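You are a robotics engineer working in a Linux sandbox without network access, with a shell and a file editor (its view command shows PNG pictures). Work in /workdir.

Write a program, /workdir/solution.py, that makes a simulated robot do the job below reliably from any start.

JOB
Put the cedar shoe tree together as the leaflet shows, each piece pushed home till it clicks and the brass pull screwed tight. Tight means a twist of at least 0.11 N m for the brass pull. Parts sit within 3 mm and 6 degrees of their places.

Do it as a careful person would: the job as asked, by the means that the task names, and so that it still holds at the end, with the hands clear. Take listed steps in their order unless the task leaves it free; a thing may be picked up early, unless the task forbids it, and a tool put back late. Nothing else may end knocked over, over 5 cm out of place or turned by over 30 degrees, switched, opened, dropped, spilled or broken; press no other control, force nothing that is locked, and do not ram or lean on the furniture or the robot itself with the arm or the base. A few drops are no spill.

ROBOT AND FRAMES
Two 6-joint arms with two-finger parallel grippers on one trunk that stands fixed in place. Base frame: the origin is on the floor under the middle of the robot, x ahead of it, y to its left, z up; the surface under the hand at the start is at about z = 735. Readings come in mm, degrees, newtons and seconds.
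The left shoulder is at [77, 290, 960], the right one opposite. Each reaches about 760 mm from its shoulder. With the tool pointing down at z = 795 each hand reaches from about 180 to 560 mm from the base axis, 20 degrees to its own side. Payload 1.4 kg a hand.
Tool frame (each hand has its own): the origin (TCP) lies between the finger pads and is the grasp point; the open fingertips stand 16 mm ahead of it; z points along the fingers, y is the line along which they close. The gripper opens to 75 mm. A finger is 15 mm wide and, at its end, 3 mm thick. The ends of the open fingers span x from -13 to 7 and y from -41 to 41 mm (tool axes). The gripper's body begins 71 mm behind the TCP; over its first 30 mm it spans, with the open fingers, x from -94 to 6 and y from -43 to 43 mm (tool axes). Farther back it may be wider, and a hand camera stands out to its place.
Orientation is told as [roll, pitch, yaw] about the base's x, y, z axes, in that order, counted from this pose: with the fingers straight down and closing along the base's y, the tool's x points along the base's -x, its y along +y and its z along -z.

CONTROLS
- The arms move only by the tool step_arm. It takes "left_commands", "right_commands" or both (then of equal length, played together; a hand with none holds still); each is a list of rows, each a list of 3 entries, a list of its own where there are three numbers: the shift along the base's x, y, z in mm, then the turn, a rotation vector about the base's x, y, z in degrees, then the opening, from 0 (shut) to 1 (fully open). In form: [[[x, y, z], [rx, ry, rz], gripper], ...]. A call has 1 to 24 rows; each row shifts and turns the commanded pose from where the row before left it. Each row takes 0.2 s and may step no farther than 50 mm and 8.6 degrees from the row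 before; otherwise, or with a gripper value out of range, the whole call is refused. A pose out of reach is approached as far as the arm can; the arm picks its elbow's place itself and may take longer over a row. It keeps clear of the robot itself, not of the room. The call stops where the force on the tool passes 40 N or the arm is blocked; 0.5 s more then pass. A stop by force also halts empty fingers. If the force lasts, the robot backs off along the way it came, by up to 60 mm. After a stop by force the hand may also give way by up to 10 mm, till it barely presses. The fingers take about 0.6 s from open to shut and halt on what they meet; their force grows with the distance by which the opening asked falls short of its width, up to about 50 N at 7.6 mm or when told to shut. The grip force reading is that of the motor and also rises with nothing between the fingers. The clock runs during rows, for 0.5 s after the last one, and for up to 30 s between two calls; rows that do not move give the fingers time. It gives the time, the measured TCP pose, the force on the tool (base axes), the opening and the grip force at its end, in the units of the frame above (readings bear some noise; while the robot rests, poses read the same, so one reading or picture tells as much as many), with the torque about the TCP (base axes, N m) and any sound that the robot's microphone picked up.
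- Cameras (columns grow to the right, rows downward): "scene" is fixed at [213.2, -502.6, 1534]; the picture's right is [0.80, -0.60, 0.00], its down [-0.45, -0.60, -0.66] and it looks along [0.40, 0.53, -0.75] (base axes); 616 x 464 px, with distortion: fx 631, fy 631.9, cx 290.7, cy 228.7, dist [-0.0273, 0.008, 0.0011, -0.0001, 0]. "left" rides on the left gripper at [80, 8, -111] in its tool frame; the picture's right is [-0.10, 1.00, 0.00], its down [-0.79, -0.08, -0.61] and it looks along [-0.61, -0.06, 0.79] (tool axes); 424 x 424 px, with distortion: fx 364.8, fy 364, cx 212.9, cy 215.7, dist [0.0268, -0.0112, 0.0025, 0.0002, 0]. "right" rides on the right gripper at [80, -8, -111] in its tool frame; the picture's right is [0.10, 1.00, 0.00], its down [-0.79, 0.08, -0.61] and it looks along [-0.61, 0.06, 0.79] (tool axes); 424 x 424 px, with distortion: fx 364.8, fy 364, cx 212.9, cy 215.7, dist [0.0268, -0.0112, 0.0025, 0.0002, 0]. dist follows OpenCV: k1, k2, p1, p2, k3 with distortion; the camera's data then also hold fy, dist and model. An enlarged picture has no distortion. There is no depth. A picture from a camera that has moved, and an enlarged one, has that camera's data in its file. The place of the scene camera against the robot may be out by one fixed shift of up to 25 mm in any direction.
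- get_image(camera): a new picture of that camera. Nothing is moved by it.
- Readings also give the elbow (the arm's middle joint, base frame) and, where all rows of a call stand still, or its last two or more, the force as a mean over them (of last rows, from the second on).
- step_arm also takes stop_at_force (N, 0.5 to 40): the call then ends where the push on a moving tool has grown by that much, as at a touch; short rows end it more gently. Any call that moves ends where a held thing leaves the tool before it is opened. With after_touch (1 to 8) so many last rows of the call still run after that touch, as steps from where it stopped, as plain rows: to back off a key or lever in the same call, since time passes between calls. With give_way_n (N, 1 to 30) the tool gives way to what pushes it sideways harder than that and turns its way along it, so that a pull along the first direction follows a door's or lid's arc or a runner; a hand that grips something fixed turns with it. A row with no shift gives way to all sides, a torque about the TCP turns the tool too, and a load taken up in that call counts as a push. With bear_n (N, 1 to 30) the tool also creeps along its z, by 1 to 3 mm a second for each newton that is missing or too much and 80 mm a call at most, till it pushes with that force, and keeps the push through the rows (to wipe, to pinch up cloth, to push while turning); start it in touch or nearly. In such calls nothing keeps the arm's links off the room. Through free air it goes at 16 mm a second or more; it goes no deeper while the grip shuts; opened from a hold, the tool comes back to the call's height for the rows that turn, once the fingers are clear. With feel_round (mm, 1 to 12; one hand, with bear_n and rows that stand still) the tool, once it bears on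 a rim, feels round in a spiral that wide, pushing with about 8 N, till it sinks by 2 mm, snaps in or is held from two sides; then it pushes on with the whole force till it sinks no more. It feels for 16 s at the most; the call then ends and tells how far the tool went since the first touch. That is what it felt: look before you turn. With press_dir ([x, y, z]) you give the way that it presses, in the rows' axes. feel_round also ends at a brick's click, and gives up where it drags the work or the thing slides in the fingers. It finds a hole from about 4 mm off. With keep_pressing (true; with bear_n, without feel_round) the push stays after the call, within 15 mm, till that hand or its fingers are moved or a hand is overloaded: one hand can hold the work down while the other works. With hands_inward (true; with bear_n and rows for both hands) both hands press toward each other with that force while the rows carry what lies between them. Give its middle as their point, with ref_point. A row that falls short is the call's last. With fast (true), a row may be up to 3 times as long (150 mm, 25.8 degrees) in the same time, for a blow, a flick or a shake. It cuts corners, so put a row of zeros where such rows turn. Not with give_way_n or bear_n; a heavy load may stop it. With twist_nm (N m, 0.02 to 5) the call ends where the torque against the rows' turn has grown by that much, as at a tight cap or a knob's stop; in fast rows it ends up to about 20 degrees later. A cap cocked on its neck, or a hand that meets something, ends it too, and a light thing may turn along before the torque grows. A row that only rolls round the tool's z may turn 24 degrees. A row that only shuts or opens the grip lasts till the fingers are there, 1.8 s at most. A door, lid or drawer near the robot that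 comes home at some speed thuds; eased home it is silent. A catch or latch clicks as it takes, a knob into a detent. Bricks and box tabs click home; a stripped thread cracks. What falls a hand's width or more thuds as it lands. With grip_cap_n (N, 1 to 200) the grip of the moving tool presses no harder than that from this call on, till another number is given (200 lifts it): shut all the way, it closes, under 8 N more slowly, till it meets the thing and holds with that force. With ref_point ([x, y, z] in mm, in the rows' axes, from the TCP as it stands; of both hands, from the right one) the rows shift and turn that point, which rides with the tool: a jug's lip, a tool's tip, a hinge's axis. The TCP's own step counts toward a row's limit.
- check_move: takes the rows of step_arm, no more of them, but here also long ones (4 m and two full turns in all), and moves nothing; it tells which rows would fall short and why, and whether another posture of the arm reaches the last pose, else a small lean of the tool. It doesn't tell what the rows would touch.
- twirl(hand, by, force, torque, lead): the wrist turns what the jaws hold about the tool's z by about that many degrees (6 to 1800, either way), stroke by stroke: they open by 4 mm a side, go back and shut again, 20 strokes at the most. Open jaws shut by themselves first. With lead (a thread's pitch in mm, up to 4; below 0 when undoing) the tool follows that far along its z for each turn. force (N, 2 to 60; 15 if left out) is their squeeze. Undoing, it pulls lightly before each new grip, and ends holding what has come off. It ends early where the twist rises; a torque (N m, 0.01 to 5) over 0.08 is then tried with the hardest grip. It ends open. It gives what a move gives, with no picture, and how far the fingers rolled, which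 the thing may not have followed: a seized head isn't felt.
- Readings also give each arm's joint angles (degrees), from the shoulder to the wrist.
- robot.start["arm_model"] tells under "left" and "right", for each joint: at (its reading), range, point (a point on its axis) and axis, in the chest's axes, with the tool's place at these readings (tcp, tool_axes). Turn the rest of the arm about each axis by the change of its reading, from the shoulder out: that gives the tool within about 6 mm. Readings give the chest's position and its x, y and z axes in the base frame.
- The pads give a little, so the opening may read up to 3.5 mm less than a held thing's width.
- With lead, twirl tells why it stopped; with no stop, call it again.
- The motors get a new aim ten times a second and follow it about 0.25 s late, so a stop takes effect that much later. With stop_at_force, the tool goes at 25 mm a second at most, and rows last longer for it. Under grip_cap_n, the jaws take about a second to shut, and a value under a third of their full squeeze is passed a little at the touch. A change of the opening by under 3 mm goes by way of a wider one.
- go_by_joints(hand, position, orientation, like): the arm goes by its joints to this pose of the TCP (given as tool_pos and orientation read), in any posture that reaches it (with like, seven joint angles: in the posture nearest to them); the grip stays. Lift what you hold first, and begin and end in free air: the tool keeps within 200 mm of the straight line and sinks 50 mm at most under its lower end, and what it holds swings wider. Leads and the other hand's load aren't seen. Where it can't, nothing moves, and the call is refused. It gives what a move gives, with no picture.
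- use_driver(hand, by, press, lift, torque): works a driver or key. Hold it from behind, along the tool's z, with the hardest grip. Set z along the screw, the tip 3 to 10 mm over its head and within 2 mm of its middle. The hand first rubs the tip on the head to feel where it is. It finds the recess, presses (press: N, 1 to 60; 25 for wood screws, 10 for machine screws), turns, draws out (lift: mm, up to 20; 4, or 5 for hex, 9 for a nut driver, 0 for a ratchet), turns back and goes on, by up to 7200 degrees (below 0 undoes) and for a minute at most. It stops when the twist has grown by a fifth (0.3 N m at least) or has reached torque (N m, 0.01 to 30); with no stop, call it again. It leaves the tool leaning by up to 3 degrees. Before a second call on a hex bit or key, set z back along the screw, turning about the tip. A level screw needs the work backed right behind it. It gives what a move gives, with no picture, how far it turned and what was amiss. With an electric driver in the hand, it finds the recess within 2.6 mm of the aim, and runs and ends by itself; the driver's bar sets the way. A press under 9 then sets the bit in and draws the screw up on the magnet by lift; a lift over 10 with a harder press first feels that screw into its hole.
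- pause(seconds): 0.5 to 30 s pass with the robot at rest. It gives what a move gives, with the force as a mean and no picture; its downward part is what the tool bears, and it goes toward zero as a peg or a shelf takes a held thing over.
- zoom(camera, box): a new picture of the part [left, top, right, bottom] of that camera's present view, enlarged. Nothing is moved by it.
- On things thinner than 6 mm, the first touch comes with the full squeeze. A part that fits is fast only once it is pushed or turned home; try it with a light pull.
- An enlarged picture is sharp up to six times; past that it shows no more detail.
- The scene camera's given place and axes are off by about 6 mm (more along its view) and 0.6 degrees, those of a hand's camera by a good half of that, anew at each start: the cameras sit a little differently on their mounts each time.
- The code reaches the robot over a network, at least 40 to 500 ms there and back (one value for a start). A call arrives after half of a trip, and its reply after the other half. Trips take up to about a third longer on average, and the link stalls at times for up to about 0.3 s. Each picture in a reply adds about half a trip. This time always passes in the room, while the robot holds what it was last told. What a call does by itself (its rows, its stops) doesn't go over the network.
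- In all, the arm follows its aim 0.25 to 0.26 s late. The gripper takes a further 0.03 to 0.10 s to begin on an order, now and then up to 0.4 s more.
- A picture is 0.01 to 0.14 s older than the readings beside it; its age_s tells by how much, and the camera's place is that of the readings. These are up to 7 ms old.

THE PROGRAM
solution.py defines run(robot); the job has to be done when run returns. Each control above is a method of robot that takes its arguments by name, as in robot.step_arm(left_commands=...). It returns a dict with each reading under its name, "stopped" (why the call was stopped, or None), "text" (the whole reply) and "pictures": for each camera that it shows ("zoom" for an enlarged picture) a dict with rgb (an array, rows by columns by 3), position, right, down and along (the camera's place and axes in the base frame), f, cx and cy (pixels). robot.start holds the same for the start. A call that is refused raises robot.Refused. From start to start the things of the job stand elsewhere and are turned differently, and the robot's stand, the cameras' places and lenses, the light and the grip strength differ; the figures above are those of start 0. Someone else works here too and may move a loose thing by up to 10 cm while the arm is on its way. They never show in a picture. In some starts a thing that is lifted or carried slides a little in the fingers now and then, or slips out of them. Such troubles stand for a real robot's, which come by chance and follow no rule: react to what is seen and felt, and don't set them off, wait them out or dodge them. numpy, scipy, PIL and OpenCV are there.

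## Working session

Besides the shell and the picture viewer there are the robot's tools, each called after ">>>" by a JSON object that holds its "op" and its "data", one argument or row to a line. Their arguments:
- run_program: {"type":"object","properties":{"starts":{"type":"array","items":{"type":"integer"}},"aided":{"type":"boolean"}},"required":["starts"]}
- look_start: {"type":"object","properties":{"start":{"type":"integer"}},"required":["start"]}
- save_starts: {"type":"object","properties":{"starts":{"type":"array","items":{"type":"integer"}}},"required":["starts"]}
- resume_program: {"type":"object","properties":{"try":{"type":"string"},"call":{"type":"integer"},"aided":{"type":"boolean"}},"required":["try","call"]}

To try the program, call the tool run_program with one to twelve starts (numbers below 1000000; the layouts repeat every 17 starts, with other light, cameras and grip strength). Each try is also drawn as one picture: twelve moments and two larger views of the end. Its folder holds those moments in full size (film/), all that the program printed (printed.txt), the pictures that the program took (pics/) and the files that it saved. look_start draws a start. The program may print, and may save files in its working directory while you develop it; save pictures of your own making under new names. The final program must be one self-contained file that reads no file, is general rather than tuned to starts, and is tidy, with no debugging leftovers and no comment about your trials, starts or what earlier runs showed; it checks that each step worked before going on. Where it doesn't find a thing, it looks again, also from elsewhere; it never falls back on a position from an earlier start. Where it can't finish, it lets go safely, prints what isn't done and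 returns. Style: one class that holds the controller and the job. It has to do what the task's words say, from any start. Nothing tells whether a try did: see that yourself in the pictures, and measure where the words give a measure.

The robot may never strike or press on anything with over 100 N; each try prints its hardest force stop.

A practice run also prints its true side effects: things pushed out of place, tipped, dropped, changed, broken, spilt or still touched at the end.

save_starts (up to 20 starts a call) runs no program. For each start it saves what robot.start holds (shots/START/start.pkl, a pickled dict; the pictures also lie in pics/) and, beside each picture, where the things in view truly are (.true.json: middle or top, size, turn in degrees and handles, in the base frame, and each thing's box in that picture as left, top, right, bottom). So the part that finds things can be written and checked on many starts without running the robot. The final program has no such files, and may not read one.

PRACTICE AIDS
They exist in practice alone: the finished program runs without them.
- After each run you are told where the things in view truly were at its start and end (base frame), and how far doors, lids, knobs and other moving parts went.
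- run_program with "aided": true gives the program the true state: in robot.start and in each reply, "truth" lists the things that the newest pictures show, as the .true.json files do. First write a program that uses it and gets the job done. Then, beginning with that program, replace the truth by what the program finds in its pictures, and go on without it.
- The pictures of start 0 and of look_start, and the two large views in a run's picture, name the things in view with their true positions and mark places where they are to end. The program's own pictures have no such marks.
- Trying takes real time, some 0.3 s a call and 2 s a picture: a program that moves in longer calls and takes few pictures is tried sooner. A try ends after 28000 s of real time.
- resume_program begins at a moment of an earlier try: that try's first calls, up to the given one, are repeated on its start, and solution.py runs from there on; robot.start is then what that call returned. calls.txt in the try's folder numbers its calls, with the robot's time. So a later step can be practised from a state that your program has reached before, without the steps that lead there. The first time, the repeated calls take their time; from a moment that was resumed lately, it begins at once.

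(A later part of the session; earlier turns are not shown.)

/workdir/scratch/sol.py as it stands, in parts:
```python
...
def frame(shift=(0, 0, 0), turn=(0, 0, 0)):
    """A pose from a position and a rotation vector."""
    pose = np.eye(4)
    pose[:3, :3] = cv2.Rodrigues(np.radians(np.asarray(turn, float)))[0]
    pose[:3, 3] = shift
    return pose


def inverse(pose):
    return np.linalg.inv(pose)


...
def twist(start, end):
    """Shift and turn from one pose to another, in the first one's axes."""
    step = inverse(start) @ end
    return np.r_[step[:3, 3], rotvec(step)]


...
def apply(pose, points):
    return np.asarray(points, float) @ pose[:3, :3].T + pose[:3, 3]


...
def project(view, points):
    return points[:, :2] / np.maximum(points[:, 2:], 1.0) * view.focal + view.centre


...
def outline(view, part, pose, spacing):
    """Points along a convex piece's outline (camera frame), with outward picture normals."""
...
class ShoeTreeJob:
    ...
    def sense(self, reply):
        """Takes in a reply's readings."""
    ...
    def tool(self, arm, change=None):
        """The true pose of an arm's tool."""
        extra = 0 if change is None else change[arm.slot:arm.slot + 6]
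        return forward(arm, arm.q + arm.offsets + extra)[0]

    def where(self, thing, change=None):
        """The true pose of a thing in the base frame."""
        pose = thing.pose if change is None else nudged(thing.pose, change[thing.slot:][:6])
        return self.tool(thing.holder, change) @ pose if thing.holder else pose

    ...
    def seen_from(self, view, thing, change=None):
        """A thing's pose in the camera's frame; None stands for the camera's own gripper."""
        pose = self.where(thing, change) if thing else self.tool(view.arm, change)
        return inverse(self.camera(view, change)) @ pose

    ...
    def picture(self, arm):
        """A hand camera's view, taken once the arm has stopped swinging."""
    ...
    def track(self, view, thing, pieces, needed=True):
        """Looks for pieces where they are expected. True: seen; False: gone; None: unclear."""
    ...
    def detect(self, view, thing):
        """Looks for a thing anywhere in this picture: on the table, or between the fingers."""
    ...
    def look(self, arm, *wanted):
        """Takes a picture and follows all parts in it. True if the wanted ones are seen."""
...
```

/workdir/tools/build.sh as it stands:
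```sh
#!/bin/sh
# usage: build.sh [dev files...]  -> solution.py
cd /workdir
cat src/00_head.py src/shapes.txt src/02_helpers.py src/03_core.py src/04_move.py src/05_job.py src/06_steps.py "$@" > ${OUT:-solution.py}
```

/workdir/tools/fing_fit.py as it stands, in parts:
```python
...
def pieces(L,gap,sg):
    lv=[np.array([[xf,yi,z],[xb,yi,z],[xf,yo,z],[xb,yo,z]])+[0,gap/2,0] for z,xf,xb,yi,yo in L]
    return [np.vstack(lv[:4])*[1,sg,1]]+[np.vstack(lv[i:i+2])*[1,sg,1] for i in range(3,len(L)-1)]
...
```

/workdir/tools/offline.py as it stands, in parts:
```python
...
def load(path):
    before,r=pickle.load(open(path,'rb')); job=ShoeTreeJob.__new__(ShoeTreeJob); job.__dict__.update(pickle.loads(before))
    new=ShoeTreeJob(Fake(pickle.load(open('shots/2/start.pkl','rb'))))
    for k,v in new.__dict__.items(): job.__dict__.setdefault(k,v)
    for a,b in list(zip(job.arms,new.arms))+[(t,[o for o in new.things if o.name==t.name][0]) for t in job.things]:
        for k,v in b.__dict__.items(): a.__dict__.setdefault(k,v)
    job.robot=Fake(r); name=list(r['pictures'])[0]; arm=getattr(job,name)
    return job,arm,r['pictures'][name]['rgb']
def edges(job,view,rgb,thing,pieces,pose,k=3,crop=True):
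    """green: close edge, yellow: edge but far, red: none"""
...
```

View /workdir/scratch/a.png

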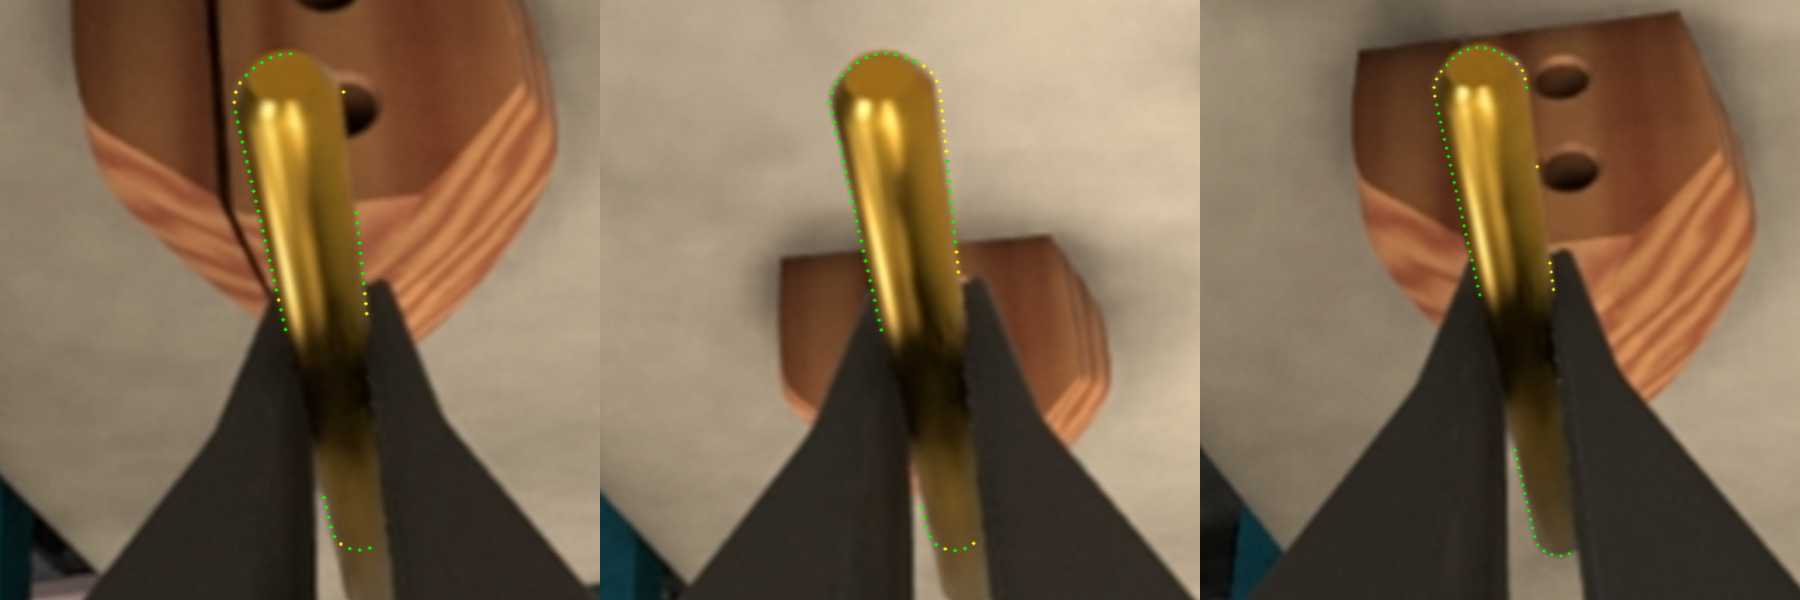

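```bash
cd /workdir; for d in runs/02[679]_start*; do echo "== $(basename $d)"; awk '/PICK left first tube/ && !s {s=1} s==1 && /(track|detect) left (first|second) tube|gap left 0|move left.*76[0-9]\.|move left.*75[0-9]\./ {print} s==1 && /held/ {exit}' $d/log.txt | grep -v "second tube" | sed -E 's/ +/ /g; s/\[ /[/g; s/ \]/]/g; s/track left first tube//; s/move left to//' | cut -c1-110; done 2>/dev/null | head -230
```

```text
== 026_start11
[127] : True q=[0.78, 0.59] shown=1.00 n=130 [-0.2 -2.9 -2.3 -0.8 0. 0.7] 
[129] : True q=[0.89] shown=1.00 n=144 [-0.5 0.1 0.2 -0. 0. -0.1] 
[131]  [491.6 -10.9 760.] miss [0.4 -1.3 0.7 -0.3 -0.1 -0.3]
[132]  [491.6 -10.9 760.] miss [1.5 0.3 1.1 -0.3 -0.1 0.1]
[133]  [491.6 -10.9 760.] miss [-0.2 -1. -0. 0. -0. -0.1]
[134] gap left 0 -> 7.9 force 42.0
[135]  held: True q=[0.76, 0.97] shown=0.63 n=80 [0.8 0.1 1.1 0. 0.1 0.1] 
== 026_start18
[81] : True q=[0.82, 0.81] shown=1.00 n=130 [0.1 -1.7 -0. -0. -0.2 0.] 
[83] : True q=[0.72, 0.87] shown=1.00 n=143 [-1. -0.5 0.6 0.1 -0.1 0.1] 
[85]  [391. 4.2 760.] miss [1. -1.6 1.9 -0.1 -0.1 -0.]
[86]  [391. 4.2 760.] miss [1.8 0.2 1.3 -0.1 -0.1 0.1]
[87]  [391. 4.2 760.] miss [-1.1 0.6 -1.8 0. 0. 0.]
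[88] gap left 0 -> 7.7 force 45.5
[89]  held: True q=[0.92] shown=0.61 n=77 [0.5 0. 0.1 0. -0.5 0.2] 
== 026_start2
[86] : None q=[0.57, 0.58] shown=1.00 n=125 
[86] detect left first tube: True (array([491.5, -59.9, 753.]), -80) 
[88] : True q=[0.87] shown=1.00 n=144 [-0.1 -0.1 0. 0. -0. 0.1] 
[90]  [489.3 -46.8 760.] miss [-1. -2.2 0.4 -0.4 -0.4 -0.1]
[91]  [489.3 -46.8 760.] miss [0.5 0. -0.5 -0. 0.2 -0.2]
[92] gap left 0 -> 7.8 force 46.0
[93]  held: True q=[0.98] shown=0.60 n=75 [0.3 -0.1 0. 0. -0. 0.2] 
== 026_start23
[74] : True q=[0.79, 0.78] shown=1.00 n=131 [-1.2 -2.9 -1. -0.1 -0.4 0.7] 
[76] : True q=[0.88] shown=1.00 n=144 [1. 0.8 -0.1 0.1 -0.1 0.] 
[78]  [404.5 134.2 760.] miss [0.3 0.4 0. 0. 0. -0.1]
[79] gap left 0 -> 7.8 force 45.5
[80]  held: True q=[0.91] shown=0.61 n=78 [-0.5 -0.1 -0.5 0. -0.3 0.] 
== 026_start24
[135] : True q=[0.93] shown=1.00 n=123 [0.5 0.7 1.2 0.3 0.1 -0.1] 
[137] : True q=[0.8, 0.94] shown=1.00 n=141 [-1.2 0.8 0.6 0. 0.1 -0.1] 
[139]  [379.6 17.9 760.] miss [-0. -0.3 1.7 -0.1 -0. -0.]
[140]  [379.6 17.9 760.] miss [1.6 -0.7 1.1 -0.3 -0.4 0.1]
[141]  [379.6 17.9 760.] miss [1.1 -1.1 1.3 -0.2 -0.3 -0.2]
[142] gap left 0 -> 7.9 force 41.8
[143]  held: True q=[0.92] shown=0.65 n=82 [1. 0. 1.5 0. -0.1 0.4] 
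== 026_start25
[101] : None q=[0.56, 0.52] shown=1.00 n=132 
[101] detect left first tube: False 
[108] : None q=[0.49, 0.58] shown=1.00 n=132 
[108] detect left first tube: False 
[115] : True q=[0.52, 0.72] shown=1.00 n=132 [-6.5 5.3 10.4 0.6 -1.3 -0.3] 
[117] : True q=[0.71, 0.75] shown=1.00 n=141 [1.1 2.3 0.7 0.1 -0.5 -0.] 
[119]  [527. -98.5 759.1] miss [1.2 -3.1 6.6 -0.5 -0.5 -0.2]
[120]  [527. -98.5 759.1] miss [3. -1. 6. -0.5 -0.5 0.1]
[121]  [527. -98.5 759.1] miss [1.6 -3.2 5.8 -0.8 -0.8 -0.1]
[122] gap left 0 -> 7.4 force 49.4
[123]  held: True q=[0.63, 0.65] shown=0.62 n=79 [0.4 -0.1 0.3 -0. 0.1 -0.2] 
== 026_start27
[79] : True q=[0.71, 0.79] shown=1.00 n=131 [1.7 6.6 4. 0.5 -0.6 -0.1] 
[81] : True q=[0.97] shown=1.00 n=144 [-0.6 2.2 1.2 0.1 -0.2 0.2] 
[83]  [350.3 -39.5 760.] miss [-0.5 -1.1 1. -0.1 0. 0.1]
[84]  [350.3 -39.5 760.] miss [1.1 -0.3 0.9 -0.1 -0. 0.1]
[85]  [350.3 -39.5 760.] miss [-0.1 -1.5 0.5 -0.1 -0. -0.2]
[86] gap left 0 -> 7.8 force 43.6
[87]  held: True q=[0.76, 0.96] shown=0.61 n=79 [2.8 0.1 1.6 0. -0.6 0.4] 
== 026_start3
[76] : True q=[0.86] shown=1.00 n=140 [0.5 -0.4 0.3 -0.1 0.1 0.3] 
[78] : True q=[0.9] shown=1.00 n=147 [-0.1 -0.2 0. -0. -0.1 -0.2] 
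[80]  [409.5 138.7 760.] miss [1. -1.7 -0.7 -0.4 0. 0.2]
[81]  [409.5 138.7 760.] miss [-0.2 0.2 -1.5 0.2 0.1 0.2]
[82]  [409.5 138.7 760.] miss [0. 1.1 -0.3 -0.2 0.2 -0.2]
[83] gap left 0 -> 7.8 force 43.5
[84]  held: True q=[0.88] shown=0.59 n=77 [0.4 -0.2 -0.1 0. -0.1 -0.1] 
== 026_start30
[80] : False q=[0.47, 0.47] shown=1.00 n=124 
[80] detect left first tube: True (array([558.9, -28.4, 753.]), -77) 
[82] : True q=[0.65, 0.69] shown=1.00 n=139 [-0.8 0.8 0.1 -0. -0.1 0.] 
[84]  [553.3 -15. 759.9] miss [2.6 -1.4 5.3 -0.5 -0.5 -0.2]
[85]  [553.3 -15. 759.9] miss [1.8 -0.9 4.3 -0.2 -0.1 -0.2]
[86]  [553.3 -15. 759.9] miss [3.7 -2.7 7. -1. -1.2 0.1]
[93] : True q=[0.8, 0.67] shown=1.00 n=130 [0.3 -1.8 -1.3 -0.1 0.3 -0.6] 
[95] : True q=[0.71, 0.79] shown=1.00 n=139 [-1.4 0.1 1.1 0.1 -0.1 0.] 
[97]  [552.8 -14.4 759.9] miss [0.8 4.4 -0.5 0.3 0.9 -0.2]
[98]  [552.8 -14.4 759.9] miss [9.9 -4.1 18.8 -1.5 -2.4 0.1]
[106] : True q=[0.68, 0.81] shown=1.00 n=130 [1.5 1.5 0. -0. -0. -0.9] 
[108] : True q=[0.83, 0.84] shown=1.00 n=149 [0. 0.3 0.4 0. -0.1 0.] 
[110]  [553.5 -15.4 759.9] miss [6.4 -2.2 21.4 -0.8 -1.3 -0.2]
[111]  [553.5 -15.4 759.9] miss [-2.7 2. 0.9 0.3 0.1 0.1]
[112]  [553.5 -15.4 759.9] miss [-0.5 1.6 -10.4 0.6 0.7 0.2]
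[119] : True q=[0.75, 0.77] shown=1.00 n=129 [-5.2 1.4 9.2 0.4 0.2 -0.4] 
[121] : True q=[0.62, 0.57] shown=1.00 n=145 [0.3 0.8 -2.2 -0.1 -0.2 -0.1] 
[123]  [552.8 -15.5 759.9] miss [4.3 -3.2 7.8 -0.6 -0.5 0.1]
[124]  [552.8 -15.5 759.9] miss [3.8 -3.3 4.7 -0.5 -0.4 0.2]
[125]  [552.8 -15.5 759.9] miss [-1.7 2.1 -2.3 0.3 0.1 0.]
[126] gap left 0 -> 7.8 force 43.4
[127]  held: True q=[0.86] shown=0.65 n=79 [-0.1 0.5 -2.1 -0. 1.7 0.1] 
== 026_start32
[81] : True q=[0.82, 0.74] shown=1.00 n=126 [-0.5 -2.4 -2.3 -0.3 0.3 0.3] 
[83] : True q=[0.85, 0.85] shown=1.00 n=142 [0.3 0.8 1.4 0.2 -0.2 0.] 
[85]  [376.9 -11.6 760.] miss [0.4 -0.9 0.5 -0.3 -0. 0.1]
[86]  [376.9 -11.6 760.] miss [-0.1 0.1 -0.4 0.1 0. -0.2]
[87] gap left 0 -> 7.8 force 50.3
[88]  held: True q=[0.95] shown=0.62 n=78 [0. -0. 0.2 0. -0.1 0.2] 
== 026_start33
[87] : None q=[0.59, 0.63] shown=1.00 n=127 
[87] detect left first tube: True (array([409.9, -24.5, 753.]), -74) 
[89] : True q=[0.86] shown=1.00 n=142 [-0.5 0.2 0.2 0.1 -0.1 -0.] 
[91]  [405.4 -11.3 760.] miss [-0.7 -1.9 1.1 -0.4 -0. -0.1]
[92]  [405.4 -11.3 760.] miss [0.5 0.6 0.7 -0.2 -0. 0.]
[93]  [405.4 -11.3 760.] miss [-0.7 -1.2 0. -0.2 -0. -0.1]
[94] gap left 0 -> 7.9 force 42.0
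[95]  held: True q=[0.88] shown=0.63 n=79 [0. 0. 0.3 0. -0.3 0.5] 
== 026_start5
== 027_start17
[200] : None q=[0.54, 0.57] shown=1.00 n=126 
[200] detect left first tube: True (array([410.2, 47.2, 753.]), -122) 
[202] : True q=[0.87] shown=1.00 n=139 [-0.1 0.3 0.2 0. 0. -0.] 
[204]  [417.2 58.6 760.] miss [0.2 -0.3 0.5 -0. 0. 0.2]
[205] gap left 0 -> 7.8 force 49.6
[206]  held: True q=[0.82, 0.87] shown=0.60 n=74 [0.5 -0.2 0.2 -0. -0.2 -0.4] 
== 027_start18
[81] : True q=[0.73, 0.73] shown=1.00 n=130 [1.2 -1.8 0.7 -0.1 -0. 0.2] 
[83] : True q=[0.91] shown=1.00 n=144 [-0.7 -0.7 -0.5 -0.1 -0.1 0.1] 
[85]  [392.1 3.9 760.] miss [-0.2 -1.5 0.3 -0.1 -0. 0.1]
[86]  [392.1 3.9 760.] miss [-0.8 1. -0.6 0.2 0. -0.1]
[87]  [392.1 3.9 760.] miss [3.1 -0.9 2.1 -0.3 -0.4 0.1]
[88] gap left 0 -> 7.7 force 48.0
[89]  held: True q=[0.86] shown=0.61 n=79 [0.5 -0.1 0.4 -0. -0.7 -0.] 
== 027_start21
[86] : True q=[0.8, 0.47] shown=1.00 n=131 [0.6 -0.3 0.2 0.1 -0. -0.1] 
[88] : True q=[0.88] shown=1.00 n=144 [-0.4 0. 0.1 0. -0. 0.1] 
[90]  [522.3 87.9 760.] miss [-2.4 0.2 -0.9 0.2 0.3 -0.4]
[91]  [522.3 87.9 760.] miss [2.3 0.6 -0.7 -0.1 -0.3 0.3]
[92]  [522.3 87.9 760.] miss [-2.5 -0.5 -0.4 0.2 0.5 -0.2]
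[93] gap left 0 -> 7.9 force 41.8
[94]  held: True q=[0.97] shown=0.63 n=81 [1.1 -0.1 1.1 -0. -0.7 0.] 
== 027_start25
[86] : False q=[0.49, 0.5] shown=1.00 n=129 
[86] detect left first tube: True (array([530.9, -126.9, 739.5]), -108) 
[88] : True q=[0.74, 0.75] shown=1.00 n=142 [-5.6 0.8 5.4 0.4 0.2 0.2] 
[99] : None q=[0.55, 0.58] shown=1.00 n=125 
[99] detect left first tube: True (array([525.1, -125.3, 739.5]), -108) 
[101] : True q=[0.49, 0.7] shown=1.00 n=146 [2.5 6.5 0.2 0.2 -0.4 -0.5] 
[103]  [529.1 -114.1 750.1] miss [-0.8 -1.8 3.8 -0.2 -0.1 0.1]
[104]  [529.1 -114.1 750.1] miss [2.9 -1.9 3.4 -0.6 -0.6 0.]
[105]  [529.1 -114.1 750.1] miss [1.4 -3.5 3.8 -0.4 -0.4 -0.1]
[107] gap left 0 -> 7.4 force 50.3
[108]  held: True q=[0.42, 0.69] shown=0.63 n=82 [1.9 -0.2 0.9 -0. -1. 0.] 
== 027_start26
[79] : True q=[0.81, 0.89] shown=1.00 n=120 [0.6 -0.7 0. 0. -0. -0.1] 
[81] : True q=[0.8, 0.84] shown=1.00 n=139 [-0.6 -0.1 0.3 0. -0. 0.1] 
[83]  [436.4 62.6 760.] miss [-0.9 0.4 0.2 -0.1 0.1 -0.2]
[84]  [436.4 62.6 760.] miss [0.6 -0.3 0.3 0.3 -0. 0.3]
[85] gap left 0 -> 7.8 force 50.0
[86]  held: True q=[0.93] shown=0.60 n=75 [0.8 -0.3 1. 0. -0. -0.1] 
== 027_start29
[87] : True q=[0.8, 0.8] shown=1.00 n=130 [-1.1 -0.9 1.2 0.2 -0.4 -0.4] 
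[89] : True q=[0.82, 0.85] shown=1.00 n=142 [-0.7 1.9 0.4 0.1 -0.2 0.] 
[91]  [488.2 41.5 760.] miss [1.4 -3.1 0.8 -0.2 -0. -0.2]
[92]  [488.2 41.5 760.] miss [0.7 0.2 -1.1 -0.2 -0. -0.2]
[93]  [488.2 41.5 760.] miss [-0.1 -1.3 -0.5 -0.2 -0. -0.3]
[94] gap left 0 -> 7.8 force 42.5
[95]  held: True q=[0.97] shown=0.61 n=78 [-0.1 -0.2 -0.2 0. -0.3 0.] 
== 027_start30
[76] : True q=[0.69, 0.65] shown=1.00 n=127 [2. -0.9 2. 0.1 -0.2 -0.] 
[78] : True q=[0.91] shown=1.00 n=141 [-0.1 0.1 -0.4 0. -0.1 -0.2] 
[80]  [552.1 -17.3 759.7] miss [-1. 1.5 2.3 0. 0.1 -0.2]
[81]  [552.1 -17.3 759.7] miss [0.1 0.9 2.5 -0.1 -0. -0.1]
[82]  [552.1 -17.3 759.7] miss [2.6 -1.1 2.6 -0.1 -0.1 -0.1]
[83] gap left 0 -> 7.8 force 42.7
[84]  held: True q=[0.74, 0.92] shown=0.61 n=76 [3.3 -0.3 -0.4 -0. -0.2 -0.4] 
== 027_start31
[127] : False q=[0.5, 0.5] shown=1.00 n=128 
[127] detect left first tube: False 
[129] detect left first tube: True (array([439.6, 27.8, 753.]), -69) 
[131] : None q=[0.51, 0.51] shown=1.00 n=125 
[131] detect left first tube: False 
[133] detect left first tube: True (array([439.5, 27.9, 753.]), -69) 
[135] : None q=[0.5, 0.42] shown=1.00 n=127 
[135] detect left first tube: False 
[137] detect left first tube: True (array([441.5, 26.3, 753.]), -69) 
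[139] : True q=[0.55, 0.66] shown=1.00 n=130 [-0. 0.4 2.9 0.2 -0.4 0.4] 
[141] : True q=[0.86] shown=1.00 n=142 [-0.1 -0. 0.7 0.1 -0.1 -0.2] 
[143]  [436.4 38.9 760.] miss [0.3 -2.8 0.3 -0.1 -0.2 0.]
[144]  [436.4 38.9 760.] miss [-2.6 1.5 -1.3 0.2 0.2 0.]
[145]  [436.4 38.9 760.] miss [0.5 -0.4 0.7 -0.1 -0.2 0.1]
[146] gap left 0 -> 7.9 force 42.9
[147]  held: True q=[0.96] shown=0.64 n=81 [0.1 -0.1 -0.1 0. -0.2 0.1] 
== 027_start44
[88] : True q=[0.85, 0.85] shown=1.00 n=128 [2.6 4.6 3.6 0.6 -0.6 -0.3] 
[90] : True q=[0.96] shown=1.00 n=144 [-0.8 1.6 1.7 0.1 -0.2 0.2] 
[92]  [351.8 -40. 760.] miss [-0.6 -1.2 0.6 -0.1 0.1 -0.]
[93]  [351.8 -40. 760.] miss [0.7 -0.1 0.6 -0.1 0. 0.]
[94] gap left 0 -> 7.9 force 43.2
[95]  held: True q=[0.79, 0.94] shown=0.61 n=78 [1.3 -0. 1.2 0. -0.2 0.3] 
== 027_start49
[82] : None q=[0.44, 0.57] shown=1.00 n=128 
[82] detect left first tube: False 
[88] : True q=[0.67, 0.63] shown=1.00 n=130 [3.3 -2.3 3.6 0.1 -0.4 -0.3] 
[90] : True q=[0.96] shown=1.00 n=144 [-1.1 1.1 1.1 -0. -0.1 0.1] 
[92]  [377.7 -11.6 760.] miss [0. -1.1 1.3 -0.1 -0.1 -0.3]
[93]  [377.7 -11.6 760.] miss [0.2 1.4 -2.3 0.2 0.2 -0.]
[94]  [377.7 -11.6 760.] miss [-2.1 -0.3 -2. 0.2 0.2 -0.1]
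[95] gap left 0 -> 7.8 force 50.0
[96]  held: True q=[0.96] shown=0.61 n=76 [0.5 0. 0.2 0. -0.1 0.3] 
== 027_start5
[182] : True q=[0.78, 0.78] shown=1.00 n=122 [0.7 -1. -0.2 0.2 -0.1 0.1] 
[184] : True q=[0.81, 0.86] shown=1.00 n=140 [-0.1 -0.2 0.1 0. -0. 0.] 
[186]  [370.6 3.2 760.] miss [0.6 -0.3 -0.1 -0.1 0.1 -0.3]
[187] gap left 0 -> 7.8 force 42.0
[188]  held: True q=[0.93] shown=0.63 n=79 [0. 0.1 -0.2 0. -0.1 0.2] 
== 027_start50
[90] : True q=[0.68, 0.72] shown=1.00 n=130 [2. -2.1 3.2 0.2 -0.5 -0.3] 
[92] : True q=[0.53, 0.9] shown=1.00 n=144 [-3.3 1.9 2.8 0.2 -0.4 0.1] 
[94]  [363.2 -18.7 760.] miss [-1.9 -0.6 0.9 -0.2 0.1 -0.2]
[95]  [363.2 -18.7 760.] miss [0.8 0. 0.2 0. 0.1 0.1]
[96] gap left 0 -> 7.9 force 42.5
[97]  held: True q=[0.98] shown=0.65 n=82 [-0.5 0.1 -0.9 0. -0.4 0.2] 
== 029_start34
[128] : True q=[0.76, 0.6] shown=1.00 n=128 [-3.2 1.1 0.1 -0. -0.1 0.4] 
[130] : True q=[0.98] shown=1.00 n=142 [-0.7 0. 0.2 0. -0. 0.1] 
[132]  [441.9 36.9 760.] miss [-0.1 0.4 1. -0. -0.2 -0.1]
[133]  [441.9 36.9 760.] miss [0.8 -0. -0.5 0.1 0. 0.3]
[134] gap left 0 -> 7.8 force 49.7
[135]  held: True q=[0.91] shown=0.62 n=77 [0.3 -0.1 -0.1 -0. -0.1 -0.4] 
== 029_start35
[125] : True q=[0.84, 0.8] shown=1.00 n=126 [-0.6 0.1 0.5 -0. -0.1 0.1] 
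[127] : True q=[0.99] shown=1.00 n=142 [-1. 0.8 0.4 0. -0.1 0.1] 
[129]  [391.1 4.6 760.] miss [0.4 -1.2 1.8 0.1 0.1 -0.1]
[130]  [391.1 4.6 760.] miss [0.5 1. -0.8 -0. -0. 0.2]
[131]  [391.1 4.6 760.] miss [-0.3 -0.5 0. -0. -0. -0.2]
[132] gap left 0 -> 7.8 force 45.6
[133]  held: True q=[0.83, 0.97] shown=0.61 n=78 [2. -0.3 -0.1 -0. -0.6 0.2] 
== 029_start36
[85] : True q=[0.71, 0.71] shown=1.00 n=129 [0. -0.9 0.6 0.1 -0.1 0.3] 
[87] : True q=[0.93] shown=1.00 n=144 [0.4 0.1 0.2 0. -0.1 0.2] 
[89]  [487.2 -49.3 760.] miss [1.3 -1.2 0.4 -0.1 -0.1 -0.1]
```

```bash
cd /workdir; cat > scratch/t52.py <<'E'
import sys; sys.path.insert(0,'tools')
from offline import *
ims=[]
for f in sys.argv[2:]:
    job,arm,rgb=load('runs/'+f+'.pkl'); view=job.picture(arm); thing=[t for t in job.things if sys.argv[1] in t.name][0]
    fits=[]; orig=job.fit
    def fit(*a,**k):
        r=orig(*a,**k); fits.append(r); return r
    job.fit=fit
    r=job.track(view,thing,thing.pieces)
    print(f,r,[(round(float(r.quality),2),round(r.shown,2),round(float(getattr(r,'strain',0)))) for r in fits])
    good=[r for r in fits if hasattr(r,'pose')]
    if good: ims.append(edges(job,view,rgb,thing,thing.pieces,max(good,key=lambda r:r.quality).pose,k=5))
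while len(ims)%3: ims.append(0*ims[0])
cv2.imwrite('scratch/a.png',np.vstack([np.hstack(ims[i:i+3]) for i in range(0,len(ims),3)]))
E
python3 scratch/t52.py "first tube" 026_start2/v086 026_start25/v101 027_start31/v127 027_start49/v082 029_start41/v092 026_start30/v080
```

```text
026_start2/v086 True [(0.72, np.float64(1.0), 4), (0.67, np.float64(1.0), 3)]
026_start25/v101 True [(0.53, np.float64(1.0), 4), (0.66, np.float64(1.0), 6)]
027_start31/v127 None [(0.57, np.float64(1.0), 2), (0.51, np.float64(1.0), 2)]
027_start49/v082 True [(0.59, np.float64(1.0), 4), (0.66, np.float64(1.0), 3)]
029_start41/v092 False [(0.49, np.float64(0.98), 4), (0.46, np.float64(1.0), 6)]
026_start30/v080 None [(0.53, np.float64(1.0), 2), (0.57, np.float64(1.0), 2)]
```

View /workdir/scratch/a.png

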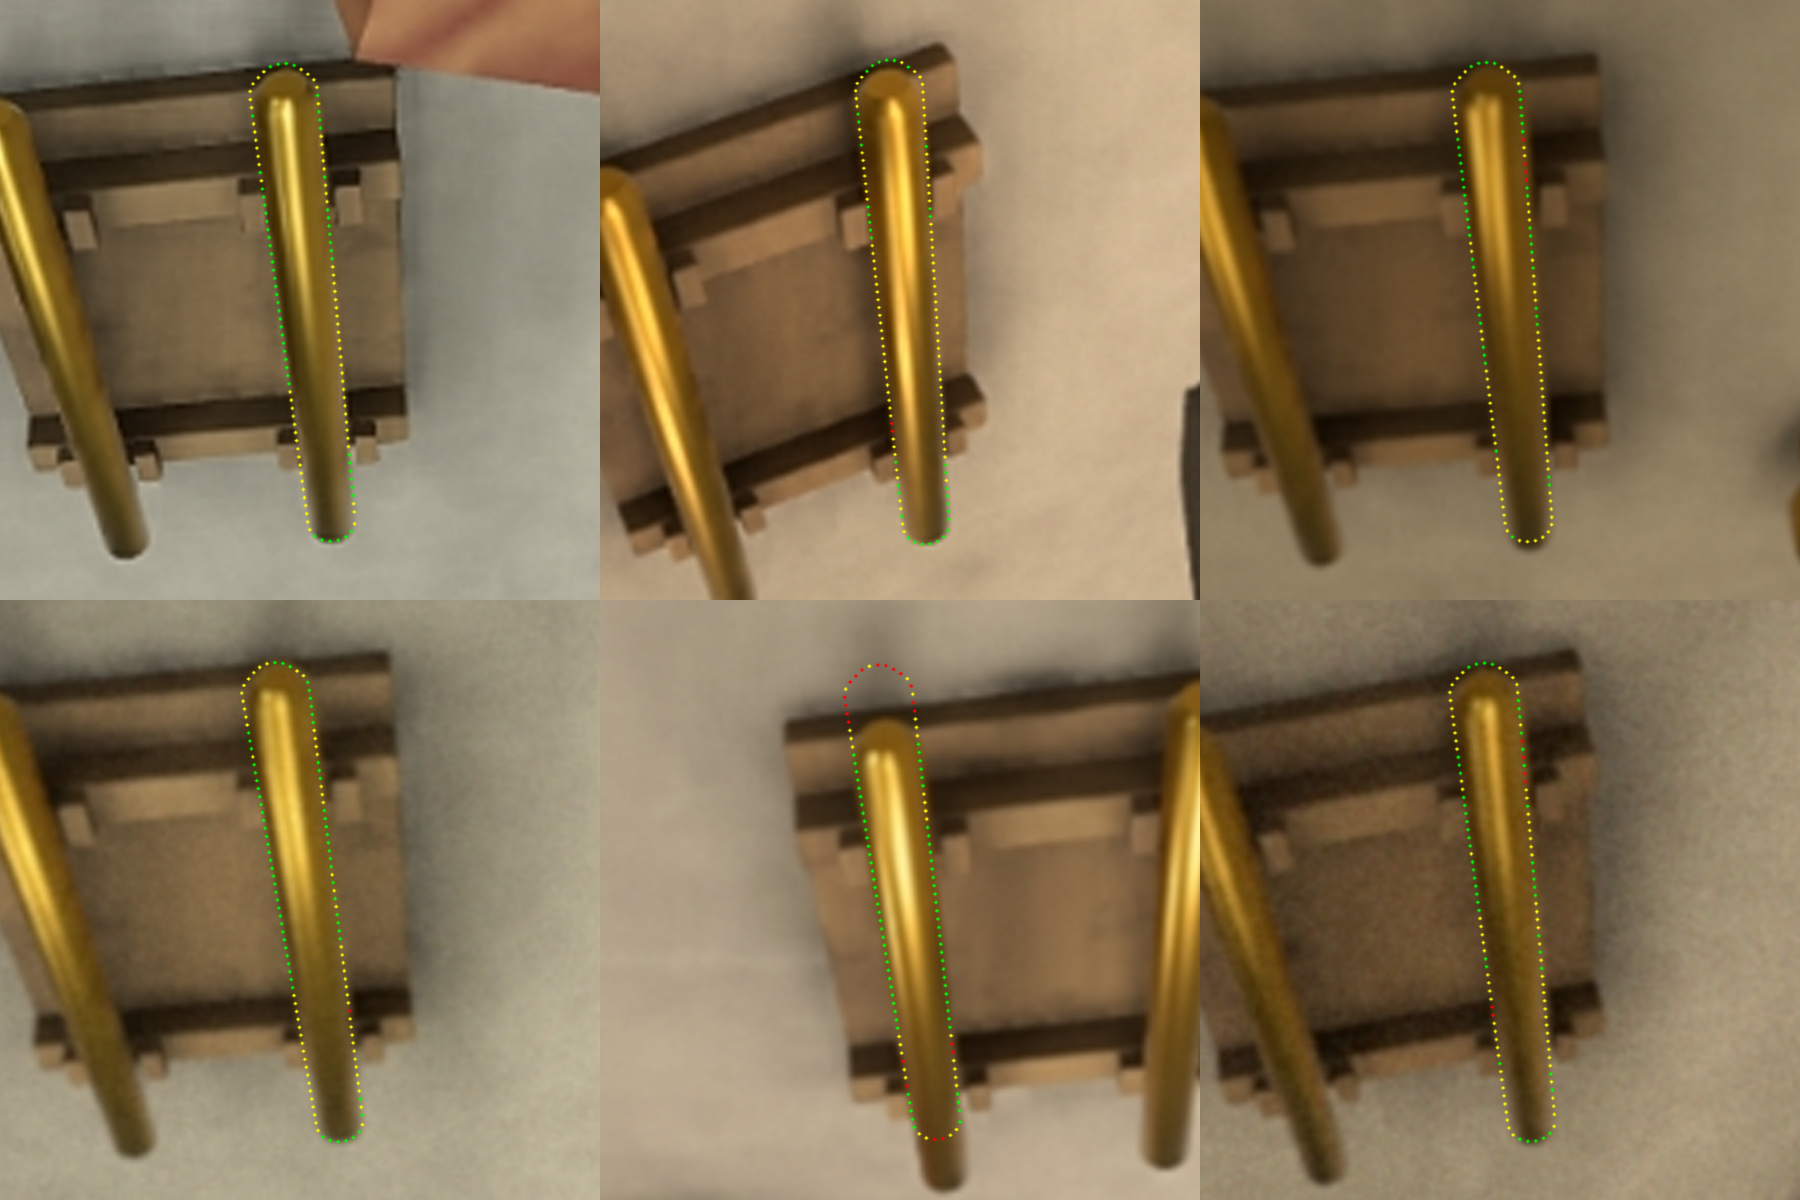

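```bash
cd /workdir; cat > scratch/t53.py <<'E'
import sys; sys.path.insert(0,'tools')
from offline import *
rows=[]
for f in sys.argv[1:]:
    job,arm,rgb=load('runs/'+f+'.pkl'); view=job.picture(arm); thing=job.tubes[0]
    job.track(view,thing,thing.pieces) or job.detect(view,thing)
    pose=job.seen_from(view,thing); P,N=outline(view,thing.pieces[0],pose,3); px=project(view,P)
    c=(px.min(0)+px.max(0))/2; h=np.ptp(px,axis=0)/2+(14,8); k=4
    rgb=rgb.astype(np.float32); table=arm.table_colour
    r,g,b=((cv2.GaussianBlur(rgb,(0,0),0.7)+6)/table).transpose(2,0,1)
    maps=[rgb[...,::-1], 128+3*view.signal['brass'], 250*np.log(g/b), 200*(np.log(g/b)-1.0*np.log(r/g))+30, 128+300*(g-0.0*r-1.45*b), 250*g]
    ims=[]
    for m in maps:
        M=np.float32([[k,0,-(c[0]-h[0]-.5)*k-.5],[0,k,-(c[1]-h[1]-.5)*k-.5]])
        im=cv2.warpAffine(np.ascontiguousarray(m,np.float32),M,(int(2*h[0]*k),520),flags=cv2.INTER_CUBIC).clip(0,255).astype(np.uint8)
        if im.ndim==2: im=cv2.cvtColor(im,cv2.COLOR_GRAY2BGR)
        for p in px[::2]: cv2.circle(im,tuple(np.round((M@np.r_[p,1])*4).astype(int)),3,(0,0,255),-1,cv2.LINE_AA,2)
        ims.append(im)
    row=np.hstack(ims); rows.append(np.pad(row,((0,0),(0,max(0,1700-row.shape[1])),(0,0)))[:,:1700])
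cv2.imwrite('scratch/a.png',np.vstack(rows))
E
python3 scratch/t53.py 026_start2/v086 027_start31/v127 026_start30/v080
```

```text
(no output)
```

View /workdir/scratch/a.png

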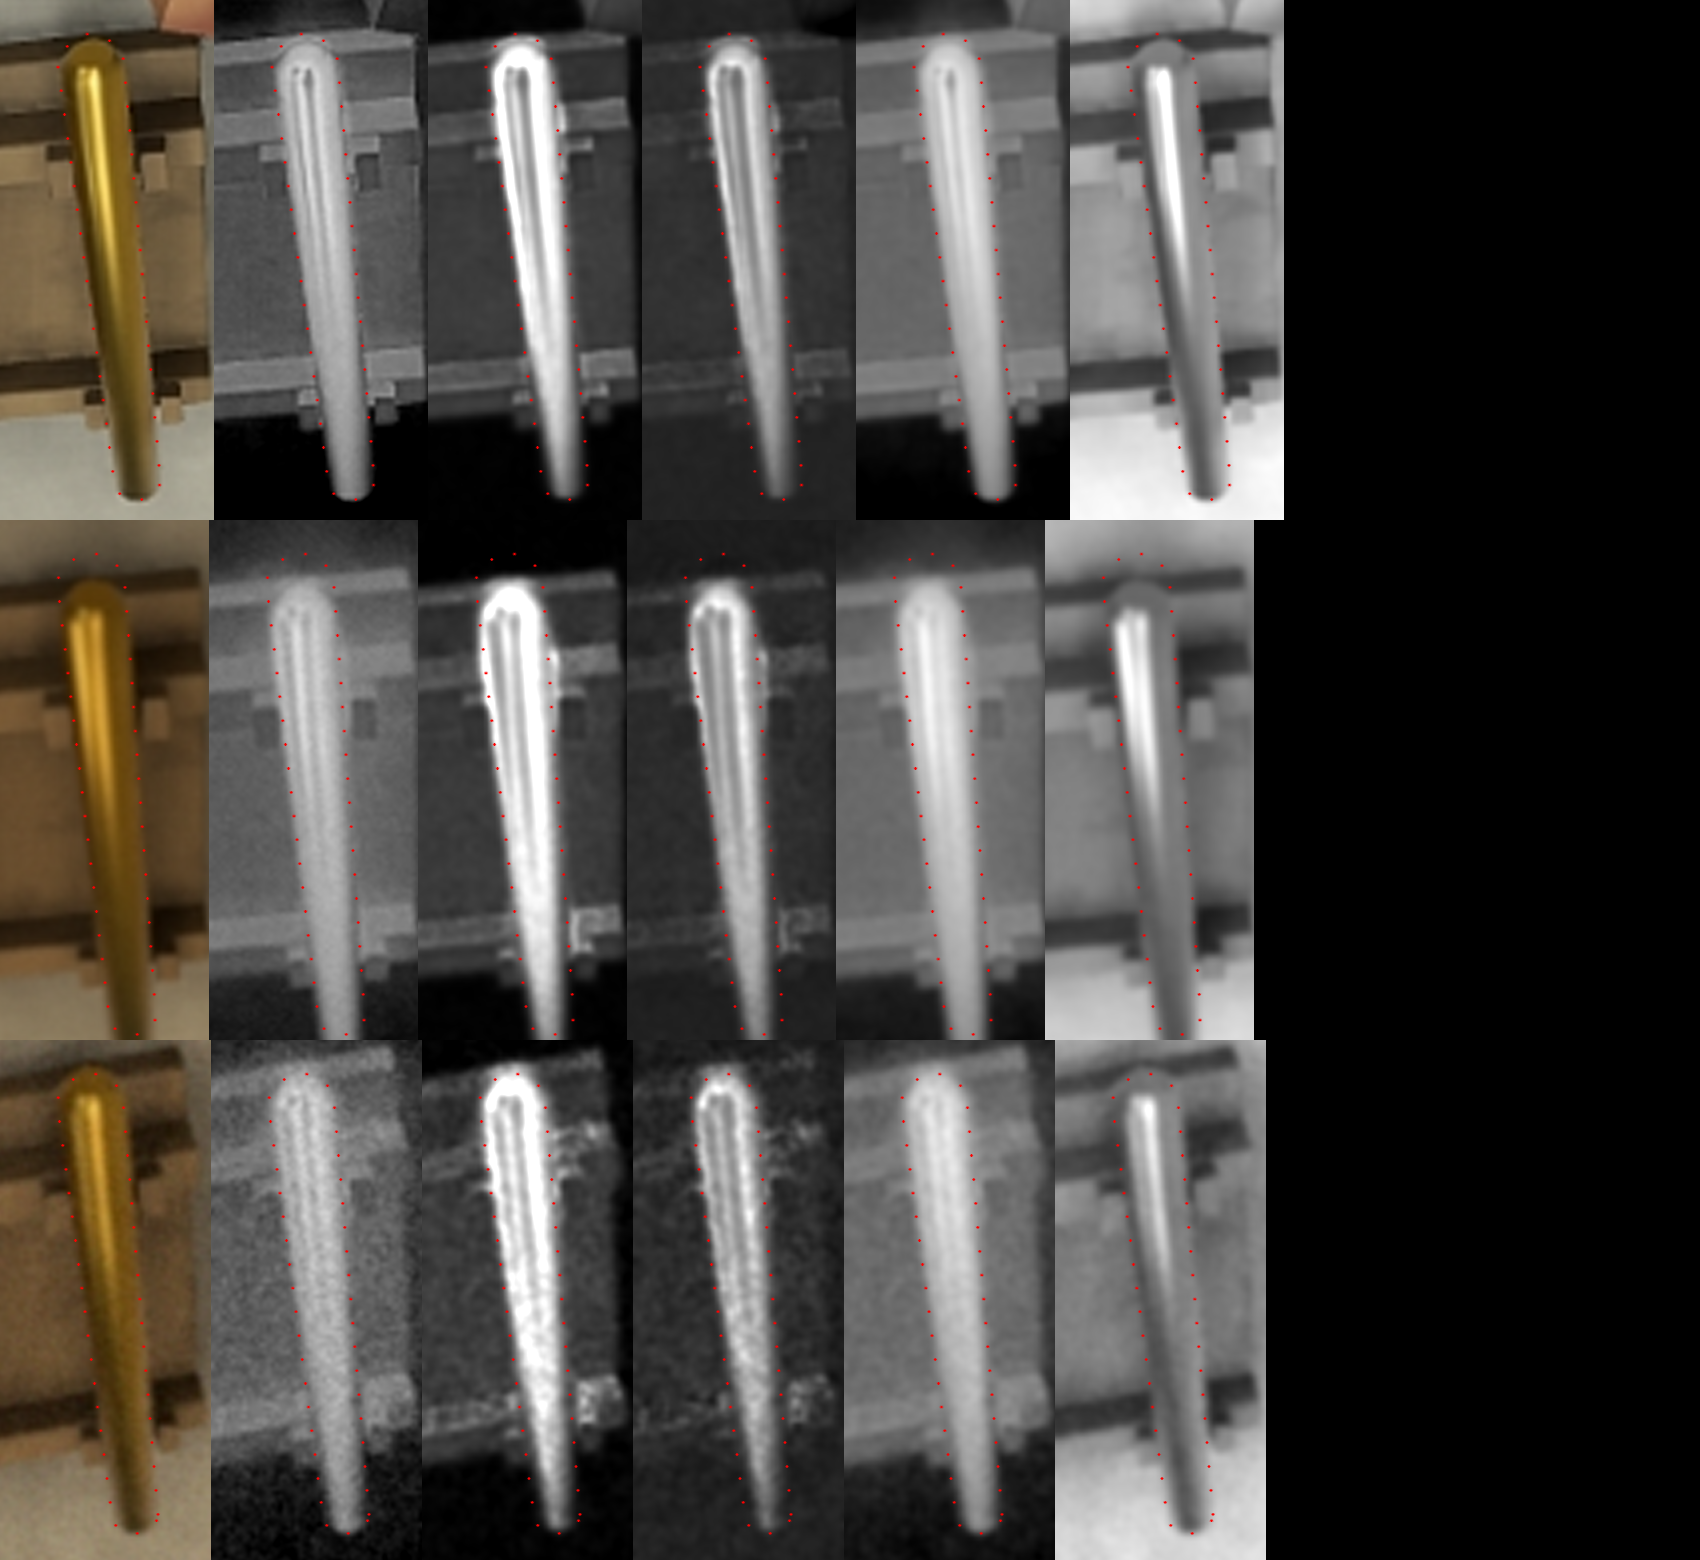

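```bash
cd /workdir; cp -r src scratch/src_before030; cat > scratch/t54.py <<'E'
"""replay tube picks: on-rest estimate against the held fit of the original run"""
import sys,re,glob; sys.path.insert(0,'tools')
from offline import *
from multiprocessing import Pool
cases=[]
for d in sorted(glob.glob('runs/02[679]_start*')):
    try: L=open(d+'/log.txt').read().split('\n')
    except FileNotFoundError: continue
    for i,l in enumerate(L):
        m=re.match(r'\[(\d+)\] PICK left (\w+ tube)',l)
        if not m: continue
        views=[];held=None
        for k in L[i+1:]:
            if 'RECOVER' in k or 'PICK' in k: break
            mm=re.match(r'\[(\d+)\] track left '+m[2]+r'( held)?:',k)
            if mm and mm[2]: held=int(mm[1]); break
            if mm and int(mm[1]) not in views: views.append(int(mm[1]))
        if held and len(views)>=2: cases.append((d,m[2],views[:2] if len(views)==2 else views[-2:],held))
def one(case):
    d,name,views,held=case
    job,arm,rgb=load(f'{d}/v{views[0]:03d}.pkl'); tube=[t for t in job.things if t.name==name][0]
    log=pickle.load(open(d+'/log.pkl','rb')); qs=[]; orig=job.fit; best=[]
    def fit(view,thing,*a,**k):
        r=orig(view,thing,*a,**k)
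        if thing is tube: qs.append(r.quality)
        return r
    job.fit=fit; out=[]
    for n in range(views[0],held):
        if n in views:
            job.robot.reply=pickle.load(open(f'{d}/v{n:03d}.pkl','rb'))[1]; qs.clear()
            ok=job.look(arm,tube); out.append((ok,round(float(max(qs[:2]+[0])),2),len(qs)))
        elif 'left_tool_pos' in log[n-1][2] and log[n-1][0]=='step_arm': job.sense(log[n-1][2])
    if tube.pose is None: return case,out,None,None
    guess=inverse(job.tool(arm))@job.where(tube)
    # the held fit, made anew from the original run's prior
    job2,arm2,_=load(f'{d}/v{held:03d}.pkl'); t2=[t for t in job2.things if t.name==name][0]; q2=[]; o2=job2.fit
    def fit2(view,thing,*a,**k):
        r=o2(view,thing,*a,**k)
        if thing is t2: q2.append(r.quality)
        return r
    job2.fit=fit2; ok=job2.look(arm2,t2); out.append((ok,round(float(max(q2[:2])),2),len(q2)))
    ref=t2.pose; e=twist(ref,guess if guess[:3,0]@ref[:3,0]>0 else guess@frame(turn=(0,0,180)))
    return case,out,np.r_[e[0],e[2],e[4]],apply(ref,(53,0,0))
if __name__=='__main__':
    with Pool(2) as p: res=p.map(one,cases)
    pickle.dump(res,open(f'scratch/t54_{sys.argv[1]}.pkl','wb'))
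    E=np.array([r[2] for r in res if r[2] is not None])
    for c,o,e,f in res:
        if e is None or abs(e[0])>3 or abs(e[1])>3.5 or not all(k[0] for k in o) or min(k[1] for k in o)<0.7: print(c[0][5:],c[1][:3],c[2],c[3],o,e)
    np.set_printoptions(precision=2)
    print(len(E),'mean',E.mean(0),'sd',E.std(0),'median abs',np.median(np.abs(E-np.median(E,0)),0))
    Q=np.array([[k[1] for k in r[1]] for r in res if len(r[1])==3]); print('q pct 5/25/50',np.percentile(Q,[5,25,50],axis=0).T.tolist())
E
time python3 scratch/t54.py old
```

```text
026_start2 fir [86, 88] 93 [(True, 0.59, 4), (True, 0.95, 1), (True, 0.99, 1)] [-0.3 -0.   0.1]
026_start23 sec [117, 119] 123 [(False, 0.41, 4), (True, 0.29, 4), (True, 0.86, 1)] [ 1.6 -0.6 -0.2]
026_start25 fir [115, 117] 123 [(True, 0.87, 1), (True, 0.97, 1), (True, 0.66, 2)] [0.8 0.1 1. ]
026_start30 fir [119, 121] 127 [(True, 0.8, 2), (False, 0.53, 6), (True, 0.93, 1)] [-2.1 -1.6 -2.1]
026_start30 sec [254, 256] 262 [(True, 0.81, 2), (True, 0.85, 2), (True, 0.95, 2)] [-3.8  0.2  0.3]
027_start17 sec [261, 263] 267 [(True, 0.69, 2), (True, 0.98, 1), (True, 0.77, 2)] [-0.7 -0.2  0.4]
027_start25 fir [99, 101] 108 [(True, 0.0, 6), (True, 0.76, 2), (True, 0.7, 2)] [-0.3 15.8  1.4]
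027_start25 fir [129, 131] 140 [(True, 0.0, 8), (True, 0.81, 2), (True, 0.68, 2)] [-1.5 -0.5  0.6]
027_start30 fir [76, 78] 84 [(True, 0.64, 2), (True, 0.93, 1), (True, 0.87, 1)] [-0.9 -0.7 -0.1]
027_start30 sec [123, 125] 130 [(True, 0.73, 2), (True, 0.96, 1), (True, 0.98, 2)] [-4.2 -3.6  1.4]
027_start31 fir [139, 141] 147 [(True, 0.68, 2), (True, 0.94, 1), (True, 0.97, 1)] [-0.   0.2  0.3]
027_start49 fir [88, 90] 96 [(True, 0.69, 2), (True, 0.99, 1), (True, 0.99, 1)] [-0.4 -0.   0.3]
029_start35 sec [174, 176] 182 [(True, 0.75, 2), (True, 0.82, 2), (True, 0.96, 2)] [-3.6  0.8  0.1]
029_start36 fir [85, 87] 92 [(True, 0.71, 2), (True, 0.93, 1), (True, 0.68, 2)] [-0.3 -0.5  0.5]
029_start38 fir [83, 85] 90 [(True, 0.53, 4), (True, 0.92, 1), (True, 0.9, 1)] [-0.4 -0.5  0.8]
029_start41 fir [92, 94] 99 [(True, 0.52, 6), (True, 0.83, 2), (False, 0.6, 17)] [-0.   0.1  0. ]
029_start41 sec [332, 334] 340 [(True, 0.77, 2), (True, 0.79, 2), (True, 0.63, 17)] [-0.4  1.4 -7.2]
029_start42 fir [83, 85] 91 [(True, 0.73, 2), (True, 0.9, 2), (True, 0.89, 2)] [-3.5 -0.2 -0.2]
029_start45 sec [125, 127] 133 [(True, 0.73, 2), (True, 0.9, 1), (True, 0.69, 2)] [-0.5 -0.4  0.9]
029_start66 sec [212, 214] 219 [(True, 0.6, 2), (True, 0.98, 1), (True, 0.86, 1)] [-0.2  0.   0.4]
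71 mean [-0.71 -0.05  0.2 ] sd [1.08 2.03 1.  ] median abs [0.43 0.36 0.18]
q pct 5/25/50 [[0.525, 0.71, 0.77], [0.785, 0.9, 0.94], [0.68, 0.87, 0.93]]
real	0m23.419s
user	0m42.428s
sys	0m0.570s
```

```bash
cd /workdir; python3 scratch/t52.py "first tube" 026_start25/v123 029_start36/v092 027_start25/v140; cp scratch/a.png scratch/b.png; python3 scratch/t52.py "second tube" 029_start45/v133 029_start41/v340 026_start23/v119; python3 -c "
import cv2,numpy as np
cv2.imwrite('scratch/a.png',np.vstack([cv2.imread('scratch/b.png'),cv2.imread('scratch/a.png')]))"
```

```text
026_start25/v123 True [(0.65, np.float64(0.63), 0), (0.6, np.float64(0.63), 0)]
029_start36/v092 True [(0.62, np.float64(0.6), 1), (0.62, np.float64(0.57), 0)]
027_start25/v140 True [(0.68, np.float64(0.64), 2), (0.59, np.float64(0.63), 1)]
029_start45/v133 True [(0.68, np.float64(0.61), 1), (0.63, np.float64(0.61), 1)]
029_start41/v340 None [(0.52, np.float64(0.61), 3), (0.57, np.float64(0.61), 0)]
026_start23/v119 True [(0.85, np.float64(1.0), 4)]
```

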